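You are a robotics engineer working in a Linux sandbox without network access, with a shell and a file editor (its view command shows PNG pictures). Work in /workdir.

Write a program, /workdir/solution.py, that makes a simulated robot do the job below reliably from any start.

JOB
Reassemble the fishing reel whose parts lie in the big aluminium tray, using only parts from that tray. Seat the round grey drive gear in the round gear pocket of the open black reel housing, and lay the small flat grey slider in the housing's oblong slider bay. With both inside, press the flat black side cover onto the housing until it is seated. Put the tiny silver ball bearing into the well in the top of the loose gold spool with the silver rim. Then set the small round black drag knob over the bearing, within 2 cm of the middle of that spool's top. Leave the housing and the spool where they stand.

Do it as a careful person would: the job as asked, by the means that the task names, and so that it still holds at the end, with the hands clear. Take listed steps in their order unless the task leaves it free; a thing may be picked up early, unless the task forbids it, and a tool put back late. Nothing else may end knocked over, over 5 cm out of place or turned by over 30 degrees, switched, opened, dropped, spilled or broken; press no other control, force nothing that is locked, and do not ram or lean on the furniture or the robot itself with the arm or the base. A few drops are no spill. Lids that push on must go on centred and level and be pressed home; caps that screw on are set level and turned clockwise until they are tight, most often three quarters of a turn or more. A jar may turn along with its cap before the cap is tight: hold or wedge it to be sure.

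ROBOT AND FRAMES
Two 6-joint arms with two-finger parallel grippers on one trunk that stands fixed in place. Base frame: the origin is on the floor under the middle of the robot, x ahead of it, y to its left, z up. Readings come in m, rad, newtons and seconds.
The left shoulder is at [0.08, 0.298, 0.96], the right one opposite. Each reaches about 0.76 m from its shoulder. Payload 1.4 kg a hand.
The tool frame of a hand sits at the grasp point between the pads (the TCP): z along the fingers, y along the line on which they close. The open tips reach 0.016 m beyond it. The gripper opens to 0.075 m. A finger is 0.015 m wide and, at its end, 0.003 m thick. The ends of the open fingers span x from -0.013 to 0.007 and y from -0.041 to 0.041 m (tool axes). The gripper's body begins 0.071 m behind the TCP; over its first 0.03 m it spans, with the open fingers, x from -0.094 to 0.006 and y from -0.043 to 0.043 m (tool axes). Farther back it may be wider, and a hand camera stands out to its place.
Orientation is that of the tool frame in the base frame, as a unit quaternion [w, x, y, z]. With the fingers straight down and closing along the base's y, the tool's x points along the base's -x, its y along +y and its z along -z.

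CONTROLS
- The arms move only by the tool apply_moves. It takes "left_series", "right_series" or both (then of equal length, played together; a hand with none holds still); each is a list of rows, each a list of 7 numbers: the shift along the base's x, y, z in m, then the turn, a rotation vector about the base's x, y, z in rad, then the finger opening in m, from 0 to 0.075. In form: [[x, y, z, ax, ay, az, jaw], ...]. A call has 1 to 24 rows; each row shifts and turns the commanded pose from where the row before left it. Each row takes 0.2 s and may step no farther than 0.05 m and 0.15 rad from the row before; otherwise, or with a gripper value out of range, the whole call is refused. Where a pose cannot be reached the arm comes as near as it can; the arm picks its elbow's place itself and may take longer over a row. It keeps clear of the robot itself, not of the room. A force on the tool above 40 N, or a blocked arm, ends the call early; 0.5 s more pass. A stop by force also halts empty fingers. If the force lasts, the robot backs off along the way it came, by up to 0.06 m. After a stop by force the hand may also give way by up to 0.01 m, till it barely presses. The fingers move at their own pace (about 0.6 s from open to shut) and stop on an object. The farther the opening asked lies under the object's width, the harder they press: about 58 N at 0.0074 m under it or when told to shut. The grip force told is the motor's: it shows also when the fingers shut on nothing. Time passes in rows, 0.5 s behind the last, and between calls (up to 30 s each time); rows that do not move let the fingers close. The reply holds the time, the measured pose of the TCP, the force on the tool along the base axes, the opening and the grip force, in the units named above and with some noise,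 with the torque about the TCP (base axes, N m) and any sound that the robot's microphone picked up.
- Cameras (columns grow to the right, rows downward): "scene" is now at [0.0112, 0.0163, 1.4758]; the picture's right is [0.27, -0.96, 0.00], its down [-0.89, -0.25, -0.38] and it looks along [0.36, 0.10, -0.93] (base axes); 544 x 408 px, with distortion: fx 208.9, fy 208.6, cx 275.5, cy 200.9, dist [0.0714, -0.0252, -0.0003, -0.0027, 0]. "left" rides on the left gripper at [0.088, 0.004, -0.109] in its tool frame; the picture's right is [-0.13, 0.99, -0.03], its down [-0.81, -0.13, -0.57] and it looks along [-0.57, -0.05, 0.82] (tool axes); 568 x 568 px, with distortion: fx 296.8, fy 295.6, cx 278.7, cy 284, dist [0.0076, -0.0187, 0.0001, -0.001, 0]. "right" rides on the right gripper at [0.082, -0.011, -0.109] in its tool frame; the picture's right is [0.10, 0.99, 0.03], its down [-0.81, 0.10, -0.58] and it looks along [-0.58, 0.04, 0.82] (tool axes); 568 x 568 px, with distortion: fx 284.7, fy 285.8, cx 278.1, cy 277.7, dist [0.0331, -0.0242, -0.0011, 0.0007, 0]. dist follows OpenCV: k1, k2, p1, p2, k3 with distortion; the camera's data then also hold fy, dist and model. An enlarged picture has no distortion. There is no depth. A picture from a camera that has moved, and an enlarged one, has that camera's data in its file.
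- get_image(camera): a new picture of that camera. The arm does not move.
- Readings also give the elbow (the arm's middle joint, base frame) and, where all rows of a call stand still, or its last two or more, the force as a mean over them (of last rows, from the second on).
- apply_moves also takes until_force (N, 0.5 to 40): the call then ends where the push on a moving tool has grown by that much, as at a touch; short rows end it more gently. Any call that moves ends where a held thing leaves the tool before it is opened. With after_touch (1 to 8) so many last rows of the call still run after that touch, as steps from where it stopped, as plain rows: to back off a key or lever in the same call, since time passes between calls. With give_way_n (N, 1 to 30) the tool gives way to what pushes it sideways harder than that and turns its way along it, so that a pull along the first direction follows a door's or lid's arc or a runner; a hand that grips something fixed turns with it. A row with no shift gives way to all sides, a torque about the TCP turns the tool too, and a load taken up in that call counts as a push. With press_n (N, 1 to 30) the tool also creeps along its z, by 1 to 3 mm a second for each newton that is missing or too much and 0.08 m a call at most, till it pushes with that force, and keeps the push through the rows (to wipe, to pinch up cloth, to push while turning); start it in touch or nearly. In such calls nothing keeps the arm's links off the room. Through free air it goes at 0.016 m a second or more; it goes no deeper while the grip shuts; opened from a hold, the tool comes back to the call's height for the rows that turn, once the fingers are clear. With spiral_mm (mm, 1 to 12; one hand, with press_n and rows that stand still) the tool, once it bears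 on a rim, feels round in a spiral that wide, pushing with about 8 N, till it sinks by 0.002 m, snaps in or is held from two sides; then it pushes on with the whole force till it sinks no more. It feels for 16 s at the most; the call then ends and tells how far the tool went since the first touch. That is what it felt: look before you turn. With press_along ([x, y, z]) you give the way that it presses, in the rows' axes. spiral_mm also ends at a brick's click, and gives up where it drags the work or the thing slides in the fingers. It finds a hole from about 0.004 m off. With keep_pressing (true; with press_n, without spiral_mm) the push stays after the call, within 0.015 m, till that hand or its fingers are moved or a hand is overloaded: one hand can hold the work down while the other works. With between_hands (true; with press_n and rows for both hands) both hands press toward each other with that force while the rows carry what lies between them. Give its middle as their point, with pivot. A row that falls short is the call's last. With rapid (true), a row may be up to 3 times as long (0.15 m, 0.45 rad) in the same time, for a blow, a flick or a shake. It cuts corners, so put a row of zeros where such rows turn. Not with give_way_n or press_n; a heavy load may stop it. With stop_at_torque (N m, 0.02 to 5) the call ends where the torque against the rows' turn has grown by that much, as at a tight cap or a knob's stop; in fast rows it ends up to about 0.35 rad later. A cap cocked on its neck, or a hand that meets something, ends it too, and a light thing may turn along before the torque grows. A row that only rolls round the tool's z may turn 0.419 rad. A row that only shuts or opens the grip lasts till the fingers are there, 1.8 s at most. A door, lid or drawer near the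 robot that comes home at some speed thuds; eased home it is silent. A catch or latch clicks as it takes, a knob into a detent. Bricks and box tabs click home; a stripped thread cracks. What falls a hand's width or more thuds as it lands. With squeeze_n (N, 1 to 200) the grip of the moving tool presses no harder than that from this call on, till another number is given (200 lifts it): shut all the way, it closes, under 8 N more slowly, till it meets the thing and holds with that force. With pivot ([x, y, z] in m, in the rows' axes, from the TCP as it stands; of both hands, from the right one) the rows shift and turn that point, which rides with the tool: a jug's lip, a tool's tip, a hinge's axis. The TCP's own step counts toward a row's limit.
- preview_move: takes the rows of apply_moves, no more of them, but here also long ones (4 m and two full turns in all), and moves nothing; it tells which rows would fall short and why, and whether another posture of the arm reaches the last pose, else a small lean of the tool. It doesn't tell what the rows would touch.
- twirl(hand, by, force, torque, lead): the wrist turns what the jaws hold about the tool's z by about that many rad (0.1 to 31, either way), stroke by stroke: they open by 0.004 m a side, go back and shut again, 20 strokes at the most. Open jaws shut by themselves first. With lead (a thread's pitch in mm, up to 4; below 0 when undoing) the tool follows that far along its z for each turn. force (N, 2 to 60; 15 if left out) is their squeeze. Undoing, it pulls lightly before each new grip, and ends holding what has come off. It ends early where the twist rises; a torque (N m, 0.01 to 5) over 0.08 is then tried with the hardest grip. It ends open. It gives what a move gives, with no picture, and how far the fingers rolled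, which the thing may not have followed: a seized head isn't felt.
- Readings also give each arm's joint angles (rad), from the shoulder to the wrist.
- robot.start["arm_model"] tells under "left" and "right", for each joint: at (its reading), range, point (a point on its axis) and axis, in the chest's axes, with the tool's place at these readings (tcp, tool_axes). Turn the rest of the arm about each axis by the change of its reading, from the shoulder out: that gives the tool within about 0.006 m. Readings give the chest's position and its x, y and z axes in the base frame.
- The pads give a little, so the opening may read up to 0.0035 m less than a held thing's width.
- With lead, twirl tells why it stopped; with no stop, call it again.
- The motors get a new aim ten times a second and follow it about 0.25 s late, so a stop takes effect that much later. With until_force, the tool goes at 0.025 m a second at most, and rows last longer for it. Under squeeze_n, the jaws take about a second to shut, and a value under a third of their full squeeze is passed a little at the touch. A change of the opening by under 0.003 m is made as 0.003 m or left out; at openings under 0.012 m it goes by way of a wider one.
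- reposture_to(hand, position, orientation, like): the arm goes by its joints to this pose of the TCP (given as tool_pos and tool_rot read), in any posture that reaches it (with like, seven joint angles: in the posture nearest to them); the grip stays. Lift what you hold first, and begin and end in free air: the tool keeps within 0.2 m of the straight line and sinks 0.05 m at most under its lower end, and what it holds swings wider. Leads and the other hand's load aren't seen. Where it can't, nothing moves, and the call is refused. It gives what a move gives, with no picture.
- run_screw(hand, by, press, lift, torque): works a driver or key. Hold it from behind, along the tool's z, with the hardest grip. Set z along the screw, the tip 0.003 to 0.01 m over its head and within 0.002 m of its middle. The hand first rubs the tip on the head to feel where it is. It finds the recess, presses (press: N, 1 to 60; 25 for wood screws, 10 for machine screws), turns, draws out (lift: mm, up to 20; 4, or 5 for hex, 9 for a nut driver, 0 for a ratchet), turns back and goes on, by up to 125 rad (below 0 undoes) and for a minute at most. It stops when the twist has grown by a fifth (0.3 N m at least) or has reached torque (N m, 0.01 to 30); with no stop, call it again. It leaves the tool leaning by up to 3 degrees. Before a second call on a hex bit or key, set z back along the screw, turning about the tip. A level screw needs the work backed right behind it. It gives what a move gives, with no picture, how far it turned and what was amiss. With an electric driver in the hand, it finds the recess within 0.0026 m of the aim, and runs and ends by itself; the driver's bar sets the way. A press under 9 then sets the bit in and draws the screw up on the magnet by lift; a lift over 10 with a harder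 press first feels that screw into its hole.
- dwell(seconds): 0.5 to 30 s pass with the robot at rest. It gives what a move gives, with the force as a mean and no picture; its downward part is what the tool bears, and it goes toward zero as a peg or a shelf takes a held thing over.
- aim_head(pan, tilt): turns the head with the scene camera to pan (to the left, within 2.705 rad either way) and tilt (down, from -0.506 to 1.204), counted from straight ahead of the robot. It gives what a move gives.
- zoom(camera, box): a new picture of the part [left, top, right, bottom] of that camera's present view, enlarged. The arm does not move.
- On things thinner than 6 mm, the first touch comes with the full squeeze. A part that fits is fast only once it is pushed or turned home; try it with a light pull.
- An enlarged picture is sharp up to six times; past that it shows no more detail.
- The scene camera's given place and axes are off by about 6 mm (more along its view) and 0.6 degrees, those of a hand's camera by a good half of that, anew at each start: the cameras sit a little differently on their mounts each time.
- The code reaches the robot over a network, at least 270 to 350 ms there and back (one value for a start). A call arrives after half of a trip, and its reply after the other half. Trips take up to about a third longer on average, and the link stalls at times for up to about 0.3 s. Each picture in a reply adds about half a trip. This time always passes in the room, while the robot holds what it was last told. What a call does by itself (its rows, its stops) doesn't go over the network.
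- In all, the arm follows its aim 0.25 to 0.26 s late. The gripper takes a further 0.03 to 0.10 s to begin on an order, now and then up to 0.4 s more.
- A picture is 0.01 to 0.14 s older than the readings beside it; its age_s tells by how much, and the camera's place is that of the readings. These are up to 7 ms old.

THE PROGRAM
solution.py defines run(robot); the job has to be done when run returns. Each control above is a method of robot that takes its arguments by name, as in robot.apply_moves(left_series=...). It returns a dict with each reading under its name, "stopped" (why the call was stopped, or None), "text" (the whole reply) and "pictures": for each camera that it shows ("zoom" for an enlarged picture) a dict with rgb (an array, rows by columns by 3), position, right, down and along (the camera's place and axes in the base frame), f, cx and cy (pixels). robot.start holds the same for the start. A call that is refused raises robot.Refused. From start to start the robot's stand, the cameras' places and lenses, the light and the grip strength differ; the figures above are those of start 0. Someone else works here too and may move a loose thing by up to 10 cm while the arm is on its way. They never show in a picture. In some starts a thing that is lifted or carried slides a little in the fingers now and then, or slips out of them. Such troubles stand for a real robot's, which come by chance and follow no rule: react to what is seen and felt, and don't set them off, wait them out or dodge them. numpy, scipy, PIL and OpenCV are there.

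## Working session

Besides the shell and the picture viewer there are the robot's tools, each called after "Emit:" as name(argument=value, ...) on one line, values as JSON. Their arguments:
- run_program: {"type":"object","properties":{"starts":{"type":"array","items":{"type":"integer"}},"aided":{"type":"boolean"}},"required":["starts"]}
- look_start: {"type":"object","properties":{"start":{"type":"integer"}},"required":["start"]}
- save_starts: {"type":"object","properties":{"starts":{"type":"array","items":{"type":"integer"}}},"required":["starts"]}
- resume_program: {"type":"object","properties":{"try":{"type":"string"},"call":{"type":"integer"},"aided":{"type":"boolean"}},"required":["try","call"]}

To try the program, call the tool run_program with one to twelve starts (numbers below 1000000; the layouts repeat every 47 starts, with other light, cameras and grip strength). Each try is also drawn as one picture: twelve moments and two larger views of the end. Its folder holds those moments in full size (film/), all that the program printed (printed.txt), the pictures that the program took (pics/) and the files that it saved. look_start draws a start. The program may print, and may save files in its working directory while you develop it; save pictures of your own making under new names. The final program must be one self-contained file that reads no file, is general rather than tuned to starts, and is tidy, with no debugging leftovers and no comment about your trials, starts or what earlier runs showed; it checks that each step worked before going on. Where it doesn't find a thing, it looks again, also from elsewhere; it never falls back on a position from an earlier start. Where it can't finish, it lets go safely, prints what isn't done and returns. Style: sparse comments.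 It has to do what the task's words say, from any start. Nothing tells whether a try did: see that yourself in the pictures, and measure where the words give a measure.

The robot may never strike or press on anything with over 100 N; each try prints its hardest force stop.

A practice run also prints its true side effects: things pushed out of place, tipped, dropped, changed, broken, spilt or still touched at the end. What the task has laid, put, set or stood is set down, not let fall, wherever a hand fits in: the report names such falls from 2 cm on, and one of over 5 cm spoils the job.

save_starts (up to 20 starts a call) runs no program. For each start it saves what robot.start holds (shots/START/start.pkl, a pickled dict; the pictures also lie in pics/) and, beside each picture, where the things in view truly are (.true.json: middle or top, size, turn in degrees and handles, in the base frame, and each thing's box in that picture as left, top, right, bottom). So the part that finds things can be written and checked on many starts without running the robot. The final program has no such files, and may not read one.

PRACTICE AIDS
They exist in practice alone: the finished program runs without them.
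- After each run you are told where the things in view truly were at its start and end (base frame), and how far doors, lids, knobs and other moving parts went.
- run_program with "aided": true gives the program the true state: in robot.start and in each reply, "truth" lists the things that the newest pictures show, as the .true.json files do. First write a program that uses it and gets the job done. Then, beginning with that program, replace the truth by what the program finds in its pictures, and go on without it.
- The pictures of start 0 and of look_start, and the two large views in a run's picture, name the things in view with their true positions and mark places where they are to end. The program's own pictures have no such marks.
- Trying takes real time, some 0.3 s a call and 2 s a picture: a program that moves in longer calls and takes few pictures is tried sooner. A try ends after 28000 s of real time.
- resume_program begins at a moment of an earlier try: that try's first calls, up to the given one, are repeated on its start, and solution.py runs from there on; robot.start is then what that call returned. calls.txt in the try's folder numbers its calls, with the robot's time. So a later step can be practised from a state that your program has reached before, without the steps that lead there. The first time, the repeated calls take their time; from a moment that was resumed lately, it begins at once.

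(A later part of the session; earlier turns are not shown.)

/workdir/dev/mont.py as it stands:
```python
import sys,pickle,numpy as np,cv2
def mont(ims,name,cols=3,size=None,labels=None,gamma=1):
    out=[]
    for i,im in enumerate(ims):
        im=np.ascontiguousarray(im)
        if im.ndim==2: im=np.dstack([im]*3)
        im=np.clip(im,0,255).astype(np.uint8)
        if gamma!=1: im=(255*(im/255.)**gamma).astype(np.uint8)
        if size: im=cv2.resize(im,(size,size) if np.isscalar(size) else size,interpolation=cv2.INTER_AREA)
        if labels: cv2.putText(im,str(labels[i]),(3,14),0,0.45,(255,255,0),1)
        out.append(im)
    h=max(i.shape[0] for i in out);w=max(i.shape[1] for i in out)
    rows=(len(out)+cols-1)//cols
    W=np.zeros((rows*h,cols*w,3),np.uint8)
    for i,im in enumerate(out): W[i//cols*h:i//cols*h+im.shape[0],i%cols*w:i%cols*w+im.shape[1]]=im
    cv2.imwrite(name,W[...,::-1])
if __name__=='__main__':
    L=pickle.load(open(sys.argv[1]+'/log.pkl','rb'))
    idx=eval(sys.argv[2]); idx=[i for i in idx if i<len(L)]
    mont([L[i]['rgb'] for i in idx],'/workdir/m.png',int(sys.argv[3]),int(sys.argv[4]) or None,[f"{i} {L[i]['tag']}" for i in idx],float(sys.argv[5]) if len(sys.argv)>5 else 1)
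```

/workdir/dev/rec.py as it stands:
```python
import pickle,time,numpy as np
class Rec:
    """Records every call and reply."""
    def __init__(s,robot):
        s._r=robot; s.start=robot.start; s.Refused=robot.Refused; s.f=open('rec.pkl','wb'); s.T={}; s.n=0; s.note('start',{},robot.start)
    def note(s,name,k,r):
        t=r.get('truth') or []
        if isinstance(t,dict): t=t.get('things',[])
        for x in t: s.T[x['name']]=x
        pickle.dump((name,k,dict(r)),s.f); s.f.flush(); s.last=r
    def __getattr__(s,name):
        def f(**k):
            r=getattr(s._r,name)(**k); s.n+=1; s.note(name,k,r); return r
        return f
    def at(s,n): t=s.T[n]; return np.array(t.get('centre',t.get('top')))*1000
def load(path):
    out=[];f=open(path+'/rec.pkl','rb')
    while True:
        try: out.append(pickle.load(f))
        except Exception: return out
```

Emit:
run_program(starts=[44,45,46,78,79,80,122,124,132,179,107,116])

```text
start 44: the program ran to its end; ended at 410 s after 183 calls; force stops 0; side effects: none; picture: runs/036_start44/film.png
truly, at the start (base frame, m): main drive gear middle [0.552, -0.018, 0.776], turned 154.0 degrees; gear pocket top [0.516, 0.139, 0.77], turned -110.0 degrees; oscillation slider middle [0.533, 0.094, 0.771], turned -59.0 degrees; slider bay top [0.523, 0.155, 0.775], turned -110.0 degrees; open reel housing middle [0.494, 0.132, 0.776], turned -110.0 degrees; large ball bearing middle [0.352, 0.056, 0.769], turned -78.0 degrees; gold spool well top [0.352, 0.179, 0.79], turned -84.0 degrees; loose drag knob middle [0.417, 0.11, 0.772], turned -8.0 degrees; gold spool middle [0.352, 0.179, 0.783], turned -84.0 degrees; green handled pliers handle middle [0.419, -0.296, 0.77], turned to 0.0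 degrees (shut 0.0, open 32.0); green handled pliers middle [0.428, -0.285, 0.77], turned -178.0 degrees; folded used tissue middle [0.434, 0.182, 0.769], its own corners [[0.424, 0.214, 0.767], [0.421, 0.213, 0.768], [0.421, 0.213, 0.768], [0.424, 0.213, 0.769]], 29% lying open; reel side cover middle [0.366, 0.105, 0.772], turned -84.0 degrees; small blue pliers handle middle [0.453, -0.259, 0.769], turned to 0.0 degrees (shut 0.0, open 32.0); small blue pliers middle [0.463, -0.249, 0.769], turned 174.0 degrees; yellow lined reel crank middle [0.503, 0.282, 0.778], turned to 0.0 degrees (shut 0.0, open 360.0)
truly, at the end (base frame, m): main drive gear middle [0.515, 0.139, 0.778], turned -176.0 degrees; gear pocket top [0.515, 0.138, 0.77], turned -109.0 degrees; oscillation slider middle [0.523, 0.154, 0.779], turned -109.0 degrees; slider bay top [0.522, 0.155, 0.775], turned -109.0 degrees; open reel housing middle [0.493, 0.131, 0.776], turned -109.0 degrees; large ball bearing middle [0.351, 0.18, 0.792], turned -60.0 degrees; gold spool well top [0.352, 0.179, 0.79], turned -84.0 degrees; loose drag knob middle [0.352, 0.179, 0.804], turned -2.0 degrees; gold spool middle [0.352, 0.179, 0.783], turned -84.0 degrees; green handled pliers handle middle [0.419, -0.296, 0.77], turned to 0.0 degrees (shut 0.0, open 32.0); green handled pliers middle [0.428, -0.285, 0.77], turned -178.0 degrees; stubby screwdriver middle [0.417, -0.189, 0.776], turned -165.0 degrees; small blue pliers handle middle [0.453, -0.259, 0.769], turned to 0.0 degrees (shut 0.0, open 32.0); small blue pliers middle [0.463, -0.249, 0.769], turned 174.0 degrees; yellow lined reel crank middle [0.503, 0.282, 0.778], turned to 0.0 degrees (shut 0.0, open 360.0); folded used tissue middle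 [0.434, 0.182, 0.769], its own corners [[0.424, 0.214, 0.767], [0.422, 0.213, 0.768], [0.421, 0.213, 0.768], [0.424, 0.213, 0.769]], 29% lying open
truly, parts that move: green handled pliers handle turns from 0 (shut) to 32 (open) degrees: 0 at the start, 0 to 0 on the way, 0 at the end; small blue pliers handle turns from 0 (shut) to 32 (open) degrees: 0 at the start, 0 to 0 on the way, 0 at the end; yellow lined reel crank turns from 0 (shut) to 360 (open) degrees: 0 at the start, 0 to 0 on the way, 0 at the end; blue banded reel crank turns from 0 (shut) to 360 (open) degrees: 0 at the start, 0 to 0 on the way, 0 at the end; multitool handle turns from 42 (shut) to 0 (open) degrees: 0 at the start, 0 to 0 on the way, 0 at the end
The reel is assembled.

start 45: the program ran to its end; ended at 437 s after 192 calls; force stops 0; side effects: none; picture: runs/036_start45/film.png
truly, at the start (base frame, m): main drive gear middle [0.516, -0.084, 0.769], turned -93.0 degrees; gear pocket top [0.498, 0.075, 0.763], turned -117.0 degrees; oscillation slider middle [0.51, 0.029, 0.765], turned -103.0 degrees; slider bay top [0.508, 0.091, 0.768], turned -117.0 degrees; open reel housing middle [0.475, 0.071, 0.769], turned -117.0 degrees; large ball bearing middle [0.327, 0.007, 0.762], turned 109.0 degrees; gold spool well top [0.34, 0.135, 0.784], turned -91.0 degrees; loose drag knob middle [0.397, 0.058, 0.765], turned 16.0 degrees; gold spool middle [0.34, 0.135, 0.777], turned -91.0 degrees; fresh tissue middle [0.471, -0.503, 0.797], its own corners [[0.525, -0.452, 0.798], [0.403, -0.474, 0.8], [0.417, -0.552, 0.786], [0.54, -0.529, 0.788]], 100% lying open; striped tissue pack middle [0.47, -0.472, 0.776]; green handled pliers handle middle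 [0.339, -0.342, 0.763], turned to 0.0 degrees (shut 0.0, open 32.0); claw hammer middle [0.438, -0.381, 0.769], turned -158.0 degrees; green handled pliers middle [0.349, -0.332, 0.763], turned 176.0 degrees; folded used tissue middle [0.422, 0.128, 0.763], its own corners [[0.416, 0.161, 0.761], [0.413, 0.16, 0.761], [0.413, 0.16, 0.762], [0.416, 0.16, 0.762]], 29% lying open; small blue pliers handle middle [0.389, -0.312, 0.762], turned to 0.0 degrees (shut 0.0, open 32.0)
truly, at the end (base frame, m): main drive gear middle [0.494, 0.073, 0.771], turned -46.0 degrees; gear pocket top [0.494, 0.073, 0.763], turned -115.0 degrees; oscillation slider middle [0.502, 0.088, 0.772], turned -117.0 degrees; slider bay top [0.503, 0.088, 0.768], turned -115.0 degrees; open reel housing middle [0.471, 0.067, 0.769], turned -115.0 degrees; large ball bearing middle [0.338, 0.135, 0.786], turned 126.0 degrees; gold spool well top [0.34, 0.135, 0.784], turned -91.0 degrees; loose drag knob middle [0.339, 0.135, 0.797], turned 21.0 degrees; gold spool middle [0.34, 0.135, 0.777], turned -91.0 degrees; green handled pliers handle middle [0.339, -0.342, 0.763], turned to 0.0 degrees (shut 0.0, open 32.0); green handled pliers middle [0.349, -0.332, 0.763], turned 176.0 degrees; small blue pliers handle middle [0.389, -0.312, 0.762], turned to 0.0 degrees (shut 0.0, open 32.0); small blue pliers middle [0.4, -0.304, 0.762], turned 167.0 degrees; stubby screwdriver middle [0.368, -0.233, 0.77], turned -178.0 degrees; bottle cap middle [0.57, -0.294, 0.965], turned -91.0 degrees; claw hammer middle [0.438, -0.381, 0.769], turned -158.0 degrees
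truly, parts that move: green handled pliers handle turns from 0 (shut) to 32 (open) degrees: 0 at the start, 0 to 0 on the way, 0 at the end; small blue pliers handle turns from 0 (shut) to 32 (open) degrees: 0 at the start, 0 to 0 on the way, 0 at the end; blue banded reel crank turns from 0 (shut) to 360 (open) degrees: 0 at the start, 0 to 0 on the way, 0 at the end; multitool handle turns from 42 (shut) to 0 (open) degrees: 0 at the start, 0 to 0 on the way, 0 at the end
The reel is assembled.

start 46: the program ran to its end; ended at 417 s after 181 calls; force stops 0; side effects: none; picture: runs/036_start46/film.png
truly, at the start (base frame, m): main drive gear middle [0.538, -0.075, 0.767], turned 124.0 degrees; gear pocket top [0.515, 0.084, 0.761], turned -114.0 degrees; oscillation slider middle [0.528, 0.038, 0.763], turned -100.0 degrees; slider bay top [0.523, 0.1, 0.766], turned -114.0 degrees; open reel housing middle [0.492, 0.078, 0.767], turned -114.0 degrees; large ball bearing middle [0.343, 0.014, 0.76], turned -102.0 degrees; gold spool well top [0.354, 0.137, 0.782], turned -88.0 degrees; loose drag knob middle [0.412, 0.065, 0.763], turned -90.0 degrees; gold spool middle [0.354, 0.137, 0.775], turned -88.0 degrees; folded used tissue middle [0.436, 0.133, 0.761], its own corners [[0.428, 0.166, 0.759], [0.426, 0.165, 0.759], [0.426, 0.165, 0.76], [0.429, 0.165, 0.76]], 29% lying open; yellow lined reel crank middle [0.512, 0.227, 0.77], turned to 0.0 degrees (shut 0.0, open 360.0); medium flat screwdriver bit middle [0.514, 0.181, 0.762], turned 141.0 degrees; large cross screwdriver bit middle [0.522, 0.156, 0.762], turned -175.0 degrees; green handled pliers handle middle [0.379, -0.359, 0.761], turned to 0.0 degrees (shut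 0.0, open 32.0); green handled pliers middle [0.385, -0.345, 0.761], turned -163.0 degrees; reel side cover middle [0.362, 0.061, 0.763], turned -88.0 degrees
truly, at the end (base frame, m): main drive gear middle [0.514, 0.083, 0.769], turned 169.0 degrees; gear pocket top [0.514, 0.083, 0.761], turned -114.0 degrees; oscillation slider middle [0.522, 0.099, 0.77], turned -115.0 degrees; slider bay top [0.522, 0.099, 0.766], turned -114.0 degrees; open reel housing middle [0.491, 0.077, 0.767], turned -114.0 degrees; large ball bearing middle [0.353, 0.138, 0.784], turned -86.0 degrees; gold spool well top [0.354, 0.137, 0.782], turned -88.0 degrees; loose drag knob middle [0.356, 0.136, 0.795], turned -85.0 degrees; gold spool middle [0.354, 0.137, 0.775], turned -88.0 degrees; green handled pliers middle [0.385, -0.345, 0.761], turned -163.0 degrees; green handled pliers handle middle [0.379, -0.359, 0.761], turned to 0.0 degrees (shut 0.0, open 32.0); small blue pliers handle middle [0.398, -0.301, 0.76], turned to -0.0 degrees (shut 0.0, open 32.0); small blue pliers middle [0.409, -0.292, 0.76], turned 172.0 degrees; stubby screwdriver middle [0.385, -0.225, 0.768], turned -179.0 degrees; claw hammer middle [0.473, -0.375, 0.767], turned -156.0 degrees; bottle cap middle [0.602, -0.282, 0.963], turned -88.0 degrees
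truly, parts that move: yellow lined reel crank turns from 0 (shut) to 360 (open) degrees: 0 at the start, 0 to 0 on the way, 0 at the end; green handled pliers handle turns from 0 (shut) to 32 (open) degrees: 0 at the start, 0 to 0 on the way, 0 at the end; small blue pliers handle turns from 0 (shut) to 32 (open) degrees: -0 at the start, -0 to -0 on the way, -0 at the end; blue banded reel crank turns from 0 (shut) to 360 (open) degrees: 0 at the start, 0 to 0 on the way, 0 at the end; multitool handle turns from 42 (shut) to 0 (open) degrees: 0 at the start, 0 to 0 on the way, 0 at the end
The reel is assembled.

start 78: the program ran to its end; ended at 432 s after 192 calls; force stops 0; side effects: none; picture: runs/036_start78/film.png
truly, at the start (base frame, m): main drive gear middle [0.494, -0.054, 0.776], turned -80.0 degrees; gear pocket top [0.456, 0.103, 0.77], turned -109.0 degrees; oscillation slider middle [0.474, 0.058, 0.772], turned -95.0 degrees; slider bay top [0.464, 0.119, 0.775], turned -109.0 degrees; open reel housing middle [0.434, 0.095, 0.776], turned -109.0 degrees; large ball bearing middle [0.299, 0.02, 0.77], turned 102.0 degrees; gold spool well top [0.291, 0.142, 0.791], turned -83.0 degrees; loose drag knob middle [0.358, 0.072, 0.773], turned 60.0 degrees; gold spool middle [0.291, 0.142, 0.784], turned -83.0 degrees; green handled pliers handle middle [0.363, -0.333, 0.77], turned to 0.0 degrees (shut 0.0, open 32.0); green handled pliers middle [0.372, -0.322, 0.77], turned -178.0 degrees; small blue pliers handle middle [0.379, -0.29, 0.769], turned to -0.0 degrees (shut 0.0, open 32.0); yellow lined reel crank middle [0.442, 0.245, 0.779], turned to 0.0 degrees (shut 0.0, open 360.0); small blue pliers middle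 [0.389, -0.28, 0.769], turned 176.0 degrees; folded used tissue middle [0.374, 0.145, 0.77], its own corners [[0.364, 0.177, 0.768], [0.361, 0.176, 0.768], [0.361, 0.176, 0.769], [0.364, 0.176, 0.769]], 29% lying open; fresh tissue middle [0.503, -0.474, 0.804], its own corners [[0.55, -0.417, 0.805], [0.431, -0.455, 0.807], [0.455, -0.53, 0.793], [0.574, -0.492, 0.795]], 100% lying open
truly, at the end (base frame, m): main drive gear middle [0.457, 0.103, 0.779], turned -43.0 degrees; gear pocket top [0.457, 0.103, 0.77], turned -108.0 degrees; oscillation slider middle [0.464, 0.12, 0.779], turned -109.0 degrees; slider bay top [0.464, 0.12, 0.775], turned -108.0 degrees; open reel housing middle [0.435, 0.095, 0.776], turned -108.0 degrees; large ball bearing middle [0.29, 0.141, 0.793], turned 117.0 degrees; gold spool well top [0.291, 0.141, 0.791], turned -84.0 degrees; loose drag knob middle [0.292, 0.141, 0.805], turned 55.0 degrees; gold spool middle [0.291, 0.141, 0.784], turned -84.0 degrees; green handled pliers handle middle [0.363, -0.333, 0.77], turned to 0.0 degrees (shut 0.0, open 32.0); green handled pliers middle [0.372, -0.322, 0.77], turned -178.0 degrees; small blue pliers handle middle [0.379, -0.29, 0.769], turned to -0.0 degrees (shut 0.0, open 32.0); small blue pliers middle [0.389, -0.28, 0.769], turned 176.0 degrees; stubby screwdriver middle [0.379, -0.219, 0.777], turned -168.0 degrees; yellow lined reel crank middle [0.442, 0.245, 0.779], turned to 0.0 degrees (shut 0.0, open 360.0); claw hammer middle [0.454, -0.358, 0.776], turned -151.0 degrees
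truly, parts that move: green handled pliers handle turns from 0 (shut) to 32 (open) degrees: 0 at the start, 0 to 0 on the way, 0 at the end; small blue pliers handle turns from 0 (shut) to 32 (open) degrees: -0 at the start, -0 to -0 on the way, -0 at the end; yellow lined reel crank turns from 0 (shut) to 360 (open) degrees: 0 at the start, 0 to 0 on the way, 0 at the end; yellow lined reel bail turns from 0 (shut) to 100 (open) degrees: 0 at the start, 0 to 0 on the way, 0 at the end; blue banded reel crank turns from 0 (shut) to 360 (open) degrees: 0 at the start, 0 to 0 on the way, 0 at the end; multitool handle turns from 42 (shut) to 0 (open) degrees: 0 at the start, 0 to 0 on the way, 0 at the end
Setback: the right camera does not see its fingers.
The reel is assembled.

start 79: the program ran to its end; ended at 419 s after 190 calls; force stops 0; side effects: none; picture: runs/036_start79/film.png
truly, at the start (base frame, m): main drive gear middle [0.51, -0.13, 0.78], turned 161.0 degrees; gear pocket top [0.494, 0.03, 0.774], turned -117.0 degrees; oscillation slider middle [0.505, -0.017, 0.776], turned -89.0 degrees; slider bay top [0.504, 0.045, 0.779], turned -117.0 degrees; open reel housing middle [0.471, 0.025, 0.78], turned -117.0 degrees; large ball bearing middle [0.326, -0.036, 0.773], turned -71.0 degrees; gold spool well top [0.336, 0.091, 0.795], turned -91.0 degrees; loose drag knob middle [0.39, 0.007, 0.776], turned 155.0 degrees; gold spool middle [0.336, 0.091, 0.788], turned -91.0 degrees; red screwdriver middle [0.381, -0.125, 0.778], turned -180.0 degrees; sandpaper strip middle [0.328, -0.146, 0.772], turned -165.0 degrees; sandpaper strip middle [0.317, -0.156, 0.772], turned -102.0 degrees; sandpaper strip middle [0.313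, -0.167, 0.772], turned -164.0 degrees; sandpaper strip middle [0.31, -0.181, 0.772], turned -120.0 degrees; sandpaper strip middle [0.319, -0.139, 0.772], turned -55.0 degrees; long bamboo skewer middle [0.379, -0.126, 0.773], turned -154.0 degrees
truly, at the end (base frame, m): main drive gear middle [0.489, 0.027, 0.782], turned -168.0 degrees; gear pocket top [0.489, 0.026, 0.774], turned -118.0 degrees; oscillation slider middle [0.498, 0.044, 0.783], turned -118.0 degrees; slider bay top [0.499, 0.042, 0.779], turned -118.0 degrees; open reel housing middle [0.466, 0.022, 0.78], turned -118.0 degrees; large ball bearing middle [0.337, 0.091, 0.797], turned -56.0 degrees; gold spool well top [0.336, 0.091, 0.795], turned -91.0 degrees; loose drag knob middle [0.337, 0.09, 0.808], turned 144.0 degrees; gold spool middle [0.336, 0.091, 0.788], turned -91.0 degrees; stubby screwdriver middle [0.329, -0.276, 0.781], turned -130.0 degrees; green handled pliers middle [0.354, -0.379, 0.774], turned 174.0 degrees; green handled pliers handle middle [0.344, -0.389, 0.774], turned to 0.0 degrees (shut 0.0, open 32.0); small blue pliers handle middle [0.382, -0.357, 0.773], turned to 0.0 degrees (shut 0.0, open 32.0); small blue pliers middle [0.393, -0.349, 0.773], turned 167.0 degrees; bottle cap middle [0.564, -0.34, 0.976], turned -91.0 degrees; sandpaper strip middle [0.299, -0.185, 0.772], turned -65.0 degrees
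truly, parts that move: green handled pliers handle turns from 0 (shut) to 32 (open) degrees: 0 at the start, 0 to 0 on the way, 0 at the end; small blue pliers handle turns from 0 (shut) to 32 (open) degrees: 0 at the start, 0 to 0 on the way, 0 at the end; blue banded reel crank turns from 0 (shut) to 360 (open) degrees: 0 at the start, 0 to 0 on the way, 0 at the end; multitool handle turns from 42 (shut) to 0 (open) degrees: 0 at the start, 0 to 0 on the way, 0 at the end
The reel is assembled.

start 80: the program ran to its end; ended at 386 s after 176 calls; force stops 0; side effects: none; picture: runs/036_start80/film.png
truly, at the start (base frame, m): main drive gear middle [0.543, -0.115, 0.77], turned 63.0 degrees; gear pocket top [0.533, 0.045, 0.764], turned -119.0 degrees; oscillation slider middle [0.542, -0.002, 0.765], turned -105.0 degrees; slider bay top [0.543, 0.06, 0.769], turned -119.0 degrees; open reel housing middle [0.51, 0.041, 0.77], turned -119.0 degrees; large ball bearing middle [0.361, -0.01, 0.763], turned -69.0 degrees; gold spool well top [0.378, 0.112, 0.784], turned -93.0 degrees; loose drag knob middle [0.431, 0.032, 0.766], turned 126.0 degrees; gold spool middle [0.378, 0.112, 0.777], turned -93.0 degrees; fresh tissue middle [0.478, -0.531, 0.797], its own corners [[0.535, -0.483, 0.799], [0.411, -0.5, 0.801], [0.422, -0.578, 0.786], [0.545, -0.561, 0.788]], 100% lying open; striped tissue pack middle [0.479, -0.5, 0.776]; green handled pliers handle middle [0.366, -0.368, 0.764], turned to 0.0 degrees (shut 0.0, open 32.0); green handled pliers middle [0.376, -0.358, 0.764], turned 172.0 degrees; claw hammer middle [0.451, -0.408, 0.77], turned -161.0 degrees; folded used tissue middle [0.459, 0.101, 0.763], its own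 corners [[0.455, 0.134, 0.761], [0.452, 0.134, 0.762], [0.452, 0.134, 0.762], [0.455, 0.134, 0.763]], 29% lying open; small blue pliers handle middle [0.406, -0.337, 0.763], turned to 0.0 degrees (shut 0.0, open 32.0)
truly, at the end (base frame, m): main drive gear middle [0.532, 0.04, 0.772], turned 103.0 degrees; gear pocket top [0.532, 0.04, 0.764], turned -120.0 degrees; oscillation slider middle [0.543, 0.057, 0.773], turned -121.0 degrees; slider bay top [0.542, 0.055, 0.769], turned -120.0 degrees; open reel housing middle [0.509, 0.037, 0.77], turned -120.0 degrees; large ball bearing middle [0.375, 0.109, 0.786], turned -49.0 degrees; gold spool well top [0.378, 0.111, 0.784], turned -93.0 degrees; loose drag knob middle [0.378, 0.113, 0.798], turned 132.0 degrees; gold spool middle [0.378, 0.111, 0.777], turned -93.0 degrees; green handled pliers middle [0.376, -0.358, 0.764], turned 172.0 degrees; green handled pliers handle middle [0.366, -0.368, 0.764], turned to 0.0 degrees (shut 0.0, open 32.0); stubby screwdriver middle [0.362, -0.247, 0.77], turned -159.0 degrees; small blue pliers handle middle [0.406, -0.337, 0.763], turned to 0.0 degrees (shut 0.0, open 32.0); small blue pliers middle [0.417, -0.329, 0.763], turned 164.0 degrees; bottle cap middle [0.59, -0.335, 0.966], turned -90.0 degrees; claw hammer middle [0.451, -0.408, 0.77], turned -161.0 degrees
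truly, parts that move: green handled pliers handle turns from 0 (shut) to 32 (open) degrees: 0 at the start, 0 to 0 on the way, 0 at the end; small blue pliers handle turns from 0 (shut) to 32 (open) degrees: 0 at the start, 0 to 0 on the way, 0 at the end; blue banded reel crank turns from 0 (shut) to 360 (open) degrees: 0 at the start, 0 to 0 on the way, 0 at the end; multitool handle turns from 42 (shut) to 0 (open) degrees: 0 at the start, 0 to 0 on the way, 0 at the end
The reel is assembled.

start 122: the program ran to its end; ended at 438 s after 193 calls; force stops 0; side effects: none; picture: runs/036_start122/film.png
truly, at the start (base frame, m): main drive gear middle [0.54, -0.164, 0.764], turned 106.0 degrees; gear pocket top [0.528, -0.004, 0.758], turned -118.0 degrees; oscillation slider middle [0.538, -0.051, 0.76], turned -104.0 degrees; slider bay top [0.538, 0.011, 0.763], turned -118.0 degrees; open reel housing middle [0.505, -0.008, 0.764], turned -118.0 degrees; large ball bearing middle [0.36, -0.062, 0.757], turned -102.0 degrees; gold spool well top [0.371, 0.061, 0.779], turned -92.0 degrees; loose drag knob middle [0.425, -0.022, 0.76], turned 131.0 degrees; gold spool middle [0.371, 0.061, 0.772], turned -92.0 degrees; red screwdriver middle [0.411, -0.156, 0.762], turned 179.0 degrees; sandpaper strip middle [0.347, -0.185, 0.756], turned -103.0 degrees; sandpaper strip middle [0.342, -0.196, 0.756], turned -165.0 degrees; sandpaper strip middle [0.348, -0.168, 0.756], turned -57.0 degrees; sandpaper strip middle [0.357, -0.176, 0.756], turned -166.0 degrees; sandpaper strip middle [0.327, -0.183, 0.756], turned -63.0 degrees; sandpaper strip middle [0.332, -0.171, 0.756], turned -104.0 degrees
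truly, at the end (base frame, m): main drive gear middle [0.529, -0.005, 0.766], turned 147.0 degrees; gear pocket top [0.529, -0.005, 0.758], turned -116.0 degrees; oscillation slider middle [0.539, 0.012, 0.767], turned -118.0 degrees; slider bay top [0.538, 0.01, 0.763], turned -116.0 degrees; open reel housing middle [0.506, -0.01, 0.764], turned -116.0 degrees; large ball bearing middle [0.371, 0.061, 0.781], turned -88.0 degrees; gold spool well top [0.371, 0.06, 0.779], turned -92.0 degrees; loose drag knob middle [0.372, 0.061, 0.792], turned 135.0 degrees; gold spool middle [0.371, 0.06, 0.772], turned -92.0 degrees; stubby screwdriver middle [0.367, -0.29, 0.765], turned 172.0 degrees; green handled pliers middle [0.378, -0.409, 0.758], turned 173.0 degrees; green handled pliers handle middle [0.367, -0.419, 0.758], turned to 0.0 degrees (shut 0.0, open 32.0); small blue pliers middle [0.418, -0.38, 0.757], turned 165.0 degrees; small blue pliers handle middle [0.407, -0.387, 0.757], turned to 0.0 degrees (shut 0.0, open 32.0); sandpaper strip middle [0.328, -0.214, 0.756], turned -66.0 degrees; sandpaper strip middle [0.339, -0.21, 0.756], turned -121.0 degrees
truly, parts that move: green handled pliers handle turns from 0 (shut) to 32 (open) degrees: 0 at the start, 0 to 0 on the way, 0 at the end; small blue pliers handle turns from 0 (shut) to 32 (open) degrees: 0 at the start, 0 to 0 on the way, 0 at the end; blue banded reel crank turns from 0 (shut) to 360 (open) degrees: 0 at the start, 0 to 0 on the way, 0 at the end; multitool handle turns from 42 (shut) to 0 (open) degrees: 0 at the start, 0 to 0 on the way, 0 at the end
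The reel is assembled.

start 124: the program ran to its end; ended at 416 s after 183 calls; force stops 0; side effects: none; picture: runs/036_start124/film.png
truly, at the start (base frame, m): main drive gear middle [0.581, -0.078, 0.77], turned 115.0 degrees; gear pocket top [0.558, 0.081, 0.764], turned -115.0 degrees; oscillation slider middle [0.571, 0.035, 0.766], turned -101.0 degrees; slider bay top [0.566, 0.097, 0.769], turned -115.0 degrees; open reel housing middle [0.535, 0.075, 0.77], turned -115.0 degrees; large ball bearing middle [0.393, 0.013, 0.764], turned 97.0 degrees; gold spool well top [0.397, 0.135, 0.785], turned -88.0 degrees; loose drag knob middle [0.457, 0.06, 0.767], turned -79.0 degrees; gold spool middle [0.397, 0.135, 0.778], turned -89.0 degrees; reel side cover middle [0.405, 0.059, 0.766], turned -89.0 degrees; folded used tissue middle [0.479, 0.131, 0.764], its own corners [[0.472, 0.163, 0.762], [0.469, 0.163, 0.762], [0.469, 0.162, 0.763], [0.472, 0.163, 0.763]], 29% lying open; aluminium work tray middle [0.471, 0.011, 0.772], turned -89.0 degrees; greasy tissue shred middle [0.443, -0.006, 0.765], turned -171.0 degrees; greasy tissue shred middle [0.479, 0.008, 0.763], turned 165.0 degrees; yellow lined reel crank middle [0.556, 0.224, 0.773], turned to 0.0 degrees (shut 0.0, open 360.0); greasy tissue shred middle [0.384, -0.028, 0.764], turned -128.0 degrees
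truly, at the end (base frame, m): main drive gear middle [0.553, 0.077, 0.773], turned 129.0 degrees; gear pocket top [0.553, 0.077, 0.764], turned -115.0 degrees; oscillation slider middle [0.562, 0.095, 0.773], turned -116.0 degrees; slider bay top [0.562, 0.093, 0.769], turned -115.0 degrees; open reel housing middle [0.53, 0.072, 0.77], turned -115.0 degrees; large ball bearing middle [0.397, 0.134, 0.787], turned 113.0 degrees; gold spool well top [0.396, 0.133, 0.785], turned -88.0 degrees; loose drag knob middle [0.398, 0.135, 0.799], turned -75.0 degrees; gold spool middle [0.396, 0.133, 0.778], turned -88.0 degrees; green handled pliers middle [0.427, -0.337, 0.764], turned 178.0 degrees; green handled pliers handle middle [0.418, -0.348, 0.764], turned to 0.0 degrees (shut 0.0, open 32.0); stubby screwdriver middle [0.437, -0.22, 0.771], turned 174.0 degrees; small blue pliers handle middle [0.463, -0.31, 0.763], turned to 0.0 degrees (shut 0.0, open 32.0); small blue pliers middle [0.474, -0.302, 0.763], turned 169.0 degrees; sandpaper strip middle [0.373, -0.142, 0.762], turned -62.0 degrees; sandpaper strip middle [0.375, -0.135, 0.762], turned -57.0 degrees
truly, parts that move: yellow lined reel crank turns from 0 (shut) to 360 (open) degrees: 0 at the start, 0 to 0 on the way, 0 at the end; green handled pliers handle turns from 0 (shut) to 32 (open) degrees: 0 at the start, 0 to 0 on the way, 0 at the end; small blue pliers handle turns from 0 (shut) to 32 (open) degrees: 0 at the start, 0 to 0 on the way, 0 at the end; blue banded reel crank turns from 0 (shut) to 360 (open) degrees: 0 at the start, 0 to 0 on the way, 0 at the end; multitool handle turns from 42 (shut) to 0 (open) degrees: 0 at the start, 0 to 0 on the way, 0 at the end
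The reel is assembled.

start 132: the program ran to its end; ended at 811 s after 334 calls; force stops 0; side effects: none; picture: runs/036_start132/film.png
truly, at the start (base frame, m): main drive gear middle [0.537, -0.182, 0.767], turned 27.0 degrees; gear pocket top [0.531, -0.022, 0.761], turned -121.0 degrees; oscillation slider middle [0.539, -0.069, 0.762], turned -107.0 degrees; slider bay top [0.541, -0.007, 0.766], turned -121.0 degrees; open reel housing middle [0.507, -0.025, 0.767], turned -121.0 degrees; large ball bearing middle [0.354, -0.077, 0.76], turned -67.0 degrees; gold spool well top [0.376, 0.048, 0.781], turned -94.0 degrees; loose drag knob middle [0.428, -0.033, 0.763], turned 175.0 degrees; gold spool middle [0.376, 0.048, 0.774], turned -95.0 degrees; green handled pliers handle middle [0.348, -0.443, 0.761], turned to 0.0 degrees (shut 0.0, open 32.0); green handled pliers middle [0.358, -0.432, 0.761], turned 178.0 degrees; fresh tissue middle [0.465, -0.597, 0.795], its own corners [[0.522, -0.55, 0.796], [0.398, -0.564, 0.798], [0.407, -0.642, 0.783], [0.531, -0.628, 0.786]], 100% lying open; striped tissue pack middle [0.466, -0.566, 0.774]; claw hammer middle [0.439, -0.474, 0.767], turned -162.0 degrees; small blue pliers handle middle [0.396, -0.401, 0.76], turned to 0.0 degrees (shut 0.0, open 32.0); small blue pliers middle [0.407, -0.394, 0.76], turned 163.0 degrees
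truly, at the end (base frame, m): main drive gear middle [0.526, -0.024, 0.769], turned 60.0 degrees; gear pocket top [0.526, -0.024, 0.761], turned -121.0 degrees; oscillation slider middle [0.537, -0.008, 0.77], turned -121.0 degrees; slider bay top [0.537, -0.009, 0.766], turned -121.0 degrees; open reel housing middle [0.503, -0.027, 0.767], turned -121.0 degrees; large ball bearing middle [0.378, 0.05, 0.783], turned -54.0 degrees; gold spool well top [0.376, 0.048, 0.781], turned -95.0 degrees; loose drag knob middle [0.377, 0.047, 0.795], turned 179.0 degrees; gold spool middle [0.376, 0.048, 0.774], turned -95.0 degrees; stubby screwdriver middle [0.373, -0.326, 0.767], turned -154.0 degrees; green handled pliers middle [0.358, -0.432, 0.761], turned 178.0 degrees; green handled pliers handle middle [0.348, -0.443, 0.761], turned to 0.0 degrees (shut 0.0, open 32.0); small blue pliers middle [0.407, -0.394, 0.76], turned 163.0 degrees; small blue pliers handle middle [0.396, -0.401, 0.76], turned to 0.0 degrees (shut 0.0, open 32.0); sandpaper strip middle [0.323, -0.225, 0.759], turned -68.0 degrees; sandpaper strip middle [0.334, -0.221, 0.759], turned -123.0 degrees
truly, parts that move: green handled pliers handle turns from 0 (shut) to 32 (open) degrees: 0 at the start, 0 to 0 on the way, 0 at the end; small blue pliers handle turns from 0 (shut) to 32 (open) degrees: 0 at the start, 0 to 0 on the way, 0 at the end; blue banded reel crank turns from 0 (shut) to 360 (open) degrees: 0 at the start, 0 to 0 on the way, 0 at the end; multitool handle turns from 42 (shut) to 0 (open) degrees: 0 at the start, 0 to 0 on the way, 0 at the end
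Setback: the slider is not where it was expected.
Setback: the slider is not where it was expected.
Setback: a pose is out of the left arm's reach.
Setback: stopped in row 5 (left hand): the held thing left the tool; the commanded pose is now the measured one.
The reel is assembled.

start 179: the program ran to its end; ended at 558 s after 238 calls; force stops 0; side effects: none; picture: runs/036_start179/film.png
truly, at the start (base frame, m): main drive gear middle [0.537, -0.182, 0.777], turned 27.0 degrees; gear pocket top [0.531, -0.022, 0.771], turned -121.0 degrees; oscillation slider middle [0.539, -0.069, 0.772], turned -107.0 degrees; slider bay top [0.541, -0.007, 0.776], turned -121.0 degrees; open reel housing middle [0.507, -0.025, 0.777], turned -121.0 degrees; large ball bearing middle [0.354, -0.077, 0.77], turned -67.0 degrees; gold spool well top [0.376, 0.048, 0.791], turned -94.0 degrees; loose drag knob middle [0.428, -0.033, 0.773], turned 175.0 degrees; gold spool middle [0.376, 0.048, 0.784], turned -95.0 degrees; red screwdriver middle [0.408, -0.17, 0.775], turned 177.0 degrees; sandpaper strip middle [0.343, -0.197, 0.769], turned -106.0 degrees; sandpaper strip middle [0.345, -0.18, 0.769], turned -59.0 degrees; sandpaper strip middle [0.354, -0.188, 0.768], turned -168.0 degrees; sandpaper strip middle [0.338, -0.207, 0.769], turned -167.0 degrees; sandpaper strip middle [0.324, -0.194, 0.769], turned -65.0 degrees; sandpaper strip middle [0.329, -0.182, 0.768], turned -106.0 degrees
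truly, at the end (base frame, m): main drive gear middle [0.526, -0.024, 0.779], turned 59.0 degrees; gear pocket top [0.526, -0.024, 0.771], turned -122.0 degrees; oscillation slider middle [0.536, -0.009, 0.78], turned -122.0 degrees; slider bay top [0.536, -0.009, 0.776], turned -122.0 degrees; open reel housing middle [0.502, -0.027, 0.777], turned -122.0 degrees; large ball bearing middle [0.375, 0.049, 0.793], turned -55.0 degrees; gold spool well top [0.376, 0.047, 0.791], turned -97.0 degrees; loose drag knob middle [0.374, 0.049, 0.805], turned 176.0 degrees; gold spool middle [0.376, 0.047, 0.784], turned -97.0 degrees; stubby screwdriver middle [0.373, -0.326, 0.778], turned -154.0 degrees; green handled pliers middle [0.358, -0.432, 0.771], turned 178.0 degrees; small blue pliers middle [0.407, -0.394, 0.77], turned 163.0 degrees; green handled pliers handle middle [0.348, -0.443, 0.771], turned to 0.0 degrees (shut 0.0, open 32.0); small blue pliers handle middle [0.396, -0.401, 0.77], turned to 0.0 degrees (shut 0.0, open 32.0); sandpaper strip middle [0.323, -0.224, 0.769], turned -68.0 degrees; sandpaper strip middle [0.335, -0.221, 0.769], turned -123.0 degrees
truly, parts that move: green handled pliers handle turns from 0 (shut) to 32 (open) degrees: 0 at the start, 0 to 0 on the way, 0 at the end; small blue pliers handle turns from 0 (shut) to 32 (open) degrees: 0 at the start, 0 to 0 on the way, 0 at the end; blue banded reel crank turns from 0 (shut) to 360 (open) degrees: 0 at the start, 0 to 0 on the way, 0 at the end; yellow lined reel crank turns from 0 (shut) to 360 (open) degrees: 0 at the start, 0 to 0 on the way, 0 at the end; multitool handle turns from 42 (shut) to 0 (open) degrees: 0 at the start, 0 to 0 on the way, 0 at the end
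Setback: the cover is not where it was expected.
The reel is assembled.

start 107: the program ran to its end; ended at 413 s after 180 calls; force stops 0; side effects: none; picture: runs/036_start107/film.png
truly, at the start (base frame, m): main drive gear middle [0.519, -0.163, 0.774], turned -73.0 degrees; gear pocket top [0.513, -0.002, 0.768], turned -121.0 degrees; oscillation slider middle [0.521, -0.05, 0.769], turned -107.0 degrees; slider bay top [0.523, 0.012, 0.773], turned -121.0 degrees; open reel housing middle [0.49, -0.005, 0.774], turned -121.0 degrees; large ball bearing middle [0.333, -0.056, 0.767], turned -83.0 degrees; gold spool well top [0.359, 0.068, 0.788], turned -95.0 degrees; loose drag knob middle [0.41, -0.013, 0.77], turned 39.0 degrees; gold spool middle [0.359, 0.068, 0.781], turned -95.0 degrees; fresh tissue middle [0.445, -0.577, 0.802], its own corners [[0.502, -0.53, 0.803], [0.378, -0.544, 0.805], [0.387, -0.622, 0.79], [0.511, -0.608, 0.793]], 100% lying open; striped tissue pack middle [0.446, -0.546, 0.781]; reel side cover middle [0.359, -0.008, 0.77], turned -95.0 degrees; green handled pliers handle middle [0.336, -0.411, 0.768], turned to 0.0 degrees (shut 0.0, open 32.0); folded used tissue middle [0.44, 0.056, 0.768], its own corners [[0.437, 0.089, 0.766], [0.434, 0.088, 0.766], [0.434, 0.088, 0.766], [0.437, 0.088, 0.767]], 29% lying open; green handled pliers middle [0.347, -0.402, 0.768], turned 171.0 degrees; claw hammer middle [0.42, -0.454, 0.774], turned -162.0 degrees
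truly, at the end (base frame, m): main drive gear middle [0.508, -0.008, 0.776], turned -41.0 degrees; gear pocket top [0.508, -0.008, 0.768], turned -121.0 degrees; oscillation slider middle [0.518, 0.008, 0.777], turned -121.0 degrees; slider bay top [0.519, 0.007, 0.773], turned -121.0 degrees; open reel housing middle [0.485, -0.011, 0.774], turned -121.0 degrees; large ball bearing middle [0.358, 0.068, 0.79], turned -69.0 degrees; gold spool well top [0.359, 0.068, 0.788], turned -95.0 degrees; loose drag knob middle [0.36, 0.067, 0.802], turned 44.0 degrees; gold spool middle [0.359, 0.068, 0.781], turned -95.0 degrees; stubby screwdriver middle [0.374, -0.303, 0.775], turned -180.0 degrees; green handled pliers middle [0.347, -0.402, 0.768], turned 171.0 degrees; green handled pliers handle middle [0.336, -0.411, 0.768], turned to 0.0 degrees (shut 0.0, open 32.0); small blue pliers middle [0.388, -0.374, 0.767], turned 163.0 degrees; small blue pliers handle middle [0.377, -0.381, 0.767], turned to 0.0 degrees (shut 0.0, open 32.0); bottle cap middle [0.559, -0.376, 0.97], turned -95.0 degrees; sandpaper strip middle [0.305, -0.204, 0.766], turned -69.0 degrees
truly, parts that move: green handled pliers handle turns from 0 (shut) to 32 (open) degrees: 0 at the start, 0 to 0 on the way, 0 at the end; small blue pliers handle turns from 0 (shut) to 32 (open) degrees: 0 at the start, 0 to 0 on the way, 0 at the end; blue banded reel crank turns from 0 (shut) to 360 (open) degrees: 0 at the start, 0 to 0 on the way, 0 at the end
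The reel is assembled.

start 116: the program ran to its end; ended at 429 s after 192 calls; force stops 0; side effects: none; picture: runs/036_start116/film.png
truly, at the start (base frame, m): main drive gear middle [0.486, -0.131, 0.773], turned -150.0 degrees; gear pocket top [0.473, 0.029, 0.767], turned -118.0 degrees; oscillation slider middle [0.49, -0.033, 0.769], turned 121.0 degrees; slider bay top [0.482, 0.044, 0.772], turned -118.0 degrees; open reel housing middle [0.45, 0.025, 0.773], turned -118.0 degrees; large ball bearing middle [0.301, -0.03, 0.767], turned 70.0 degrees; gold spool well top [0.316, 0.092, 0.788], turned -92.0 degrees; loose drag knob middle [0.371, 0.014, 0.77], turned 21.0 degrees; gold spool middle [0.316, 0.092, 0.781], turned -92.0 degrees; folded used tissue middle [0.397, 0.083, 0.767], its own corners [[0.392, 0.116, 0.765], [0.39, 0.116, 0.765], [0.389, 0.115, 0.766], [0.392, 0.116, 0.766]], 29% lying open; yellow lined reel crank middle [0.48, 0.172, 0.776], turned to 0.0 degrees (shut 0.0, open 360.0); medium flat screwdriver bit middle [0.479, 0.126, 0.768], turned 137.0 degrees; large cross screwdriver bit middle [0.485, 0.101, 0.768], turned -178.0 degrees; bit extension middle [0.499, 0.099, 0.769], turned -90.0 degrees; reel side cover middle [0.319, 0.016, 0.769], turned -92.0 degrees; yellow lined reel middle [0.549, 0.199, 0.812], turned 68.0 degrees
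truly, at the end (base frame, m): main drive gear middle [0.469, 0.026, 0.776], turned -117.0 degrees; gear pocket top [0.469, 0.026, 0.767], turned -118.0 degrees; oscillation slider middle [0.478, 0.04, 0.776], turned 62.0 degrees; slider bay top [0.479, 0.041, 0.772], turned -118.0 degrees; open reel housing middle [0.446, 0.022, 0.773], turned -118.0 degrees; large ball bearing middle [0.315, 0.092, 0.79], turned 79.0 degrees; gold spool well top [0.316, 0.092, 0.788], turned -92.0 degrees; loose drag knob middle [0.316, 0.092, 0.802], turned 10.0 degrees; gold spool middle [0.316, 0.092, 0.781], turned -92.0 degrees; stubby screwdriver middle [0.336, -0.284, 0.774], turned -175.0 degrees; bottle cap middle [0.537, -0.342, 0.969], turned -92.0 degrees; green handled pliers middle [0.315, -0.387, 0.767], turned 177.0 degrees; green handled pliers handle middle [0.305, -0.397, 0.767], turned to 0.0 degrees (shut 0.0, open 32.0); small blue pliers middle [0.366, -0.348, 0.766], turned 166.0 degrees; small blue pliers handle middle [0.355, -0.356, 0.767], turned to 0.0 degrees (shut 0.0, open 32.0); claw hammer middle [0.402, -0.426, 0.773], turned -160.0 degrees
truly, parts that move: yellow lined reel crank turns from 0 (shut) to 360 (open) degrees: 0 at the start, 0 to 0 on the way, 0 at the end; green handled pliers handle turns from 0 (shut) to 32 (open) degrees: 0 at the start, 0 to 0 on the way, 0 at the end; small blue pliers handle turns from 0 (shut) to 32 (open) degrees: 0 at the start, 0 to 0 on the way, 0 at the end; blue banded reel crank turns from 0 (shut) to 360 (open) degrees: 0 at the start, 0 to 0 on the way, 0 at the end
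The reel is assembled.
```

```bash
cd /workdir && python3 dev/ends.py 036; cat dev/ends.py dev/ov.py; ls runs/036_start132 runs/036_start132/pics | head -30; sed -n 1,400p runs/036_start132/calls.txt | cut -c1-110 | awk 'NR%1==0' | head -20
```

```text
import sys,glob,cv2,numpy as np
ims=[]
for d in sorted(glob.glob('/workdir/runs/'+sys.argv[1]+'*')):
    f=sorted(glob.glob(d+'/pics/*_zoom.png'),key=lambda s:int(s.split('/')[-1].split('_')[0]))[-1]
    im=cv2.imread(f); im=(255*(im/255.)**0.75).astype(np.uint8); im=cv2.resize(im,(600,450),interpolation=cv2.INTER_AREA)
    cv2.putText(im,d.split('/')[-1],(5,20),0,0.6,(0,0,255),2); ims.append(im)
c=min(3,len(ims))
while len(ims)%c: ims.append(ims[0]*0)
cv2.imwrite('/workdir/m.png',np.vstack([np.hstack(ims[i:i+c]) for i in range(0,len(ims),c)]))
"""python3 dev/ov.py RUN 12:30,12:r31 cols size"""
import sys,glob,cv2; sys.path.insert(0,'/workdir/dev')
from mont import mont
from rec import load
ims=[];R={}; ns=sys.argv[2].split(','); s=None
for n in ns:
    if ':' in n: s,n=n.split(':')
    d=sorted(glob.glob('/workdir/runs/'+sys.argv[1]+(f'_start{s}' if s else '*')))[-1]
    if n[0]=='r':
        if d not in R: R[d]=load(d)
        ims.append(255*(list(R[d][int(n[1:])][2]['pictures'].values())[0]['rgb']/255.)**0.55)
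    else: ims.append(cv2.imread([p for p in sorted(glob.glob(d+'/ov/*.jpg')) if int(p[-8:-4])<=int(n)][-1])[...,::-1])
mont(ims,'/workdir/m.png',int(sys.argv[3]) if len(sys.argv)>3 else 3,int(sys.argv[4]) if len(sys.argv)>4 else None,ns)
runs/036_start132:
calls.txt
film
film.png
pics
printed.txt
solution.py

runs/036_start132/pics:
000_left.json
000_left.png
000_right.json
000_right.png
000_scene.json
000_scene.png
008_scene.json
008_scene.png
009_zoom.json
009_zoom.png
010_zoom.json
010_zoom.png
014_zoom.json
014_zoom.png
015_right.json
015_right.png
018_zoom.json
018_zoom.png
020_zoom.json
020_zoom.png
023_zoom.json
1 3.1 s apply_moves
2 6.7 s apply_moves
3 9.6 s apply_moves
4 12.2 s apply_moves
5 13.6 s aim_head
6 13.9 s get_image
7 14.4 s zoom
8 18.3 s zoom
9 33.2 s apply_moves
10 36.2 s apply_moves
11 36.5 s zoom
12 37.4 s get_image
13 42.7 s apply_moves
14 43.1 s zoom
15 46.3 s apply_moves
16 46.7 s zoom
17 49.8 s apply_moves
18 50.1 s zoom
19 53.8 s apply_moves
20 54.1 s zoom
```

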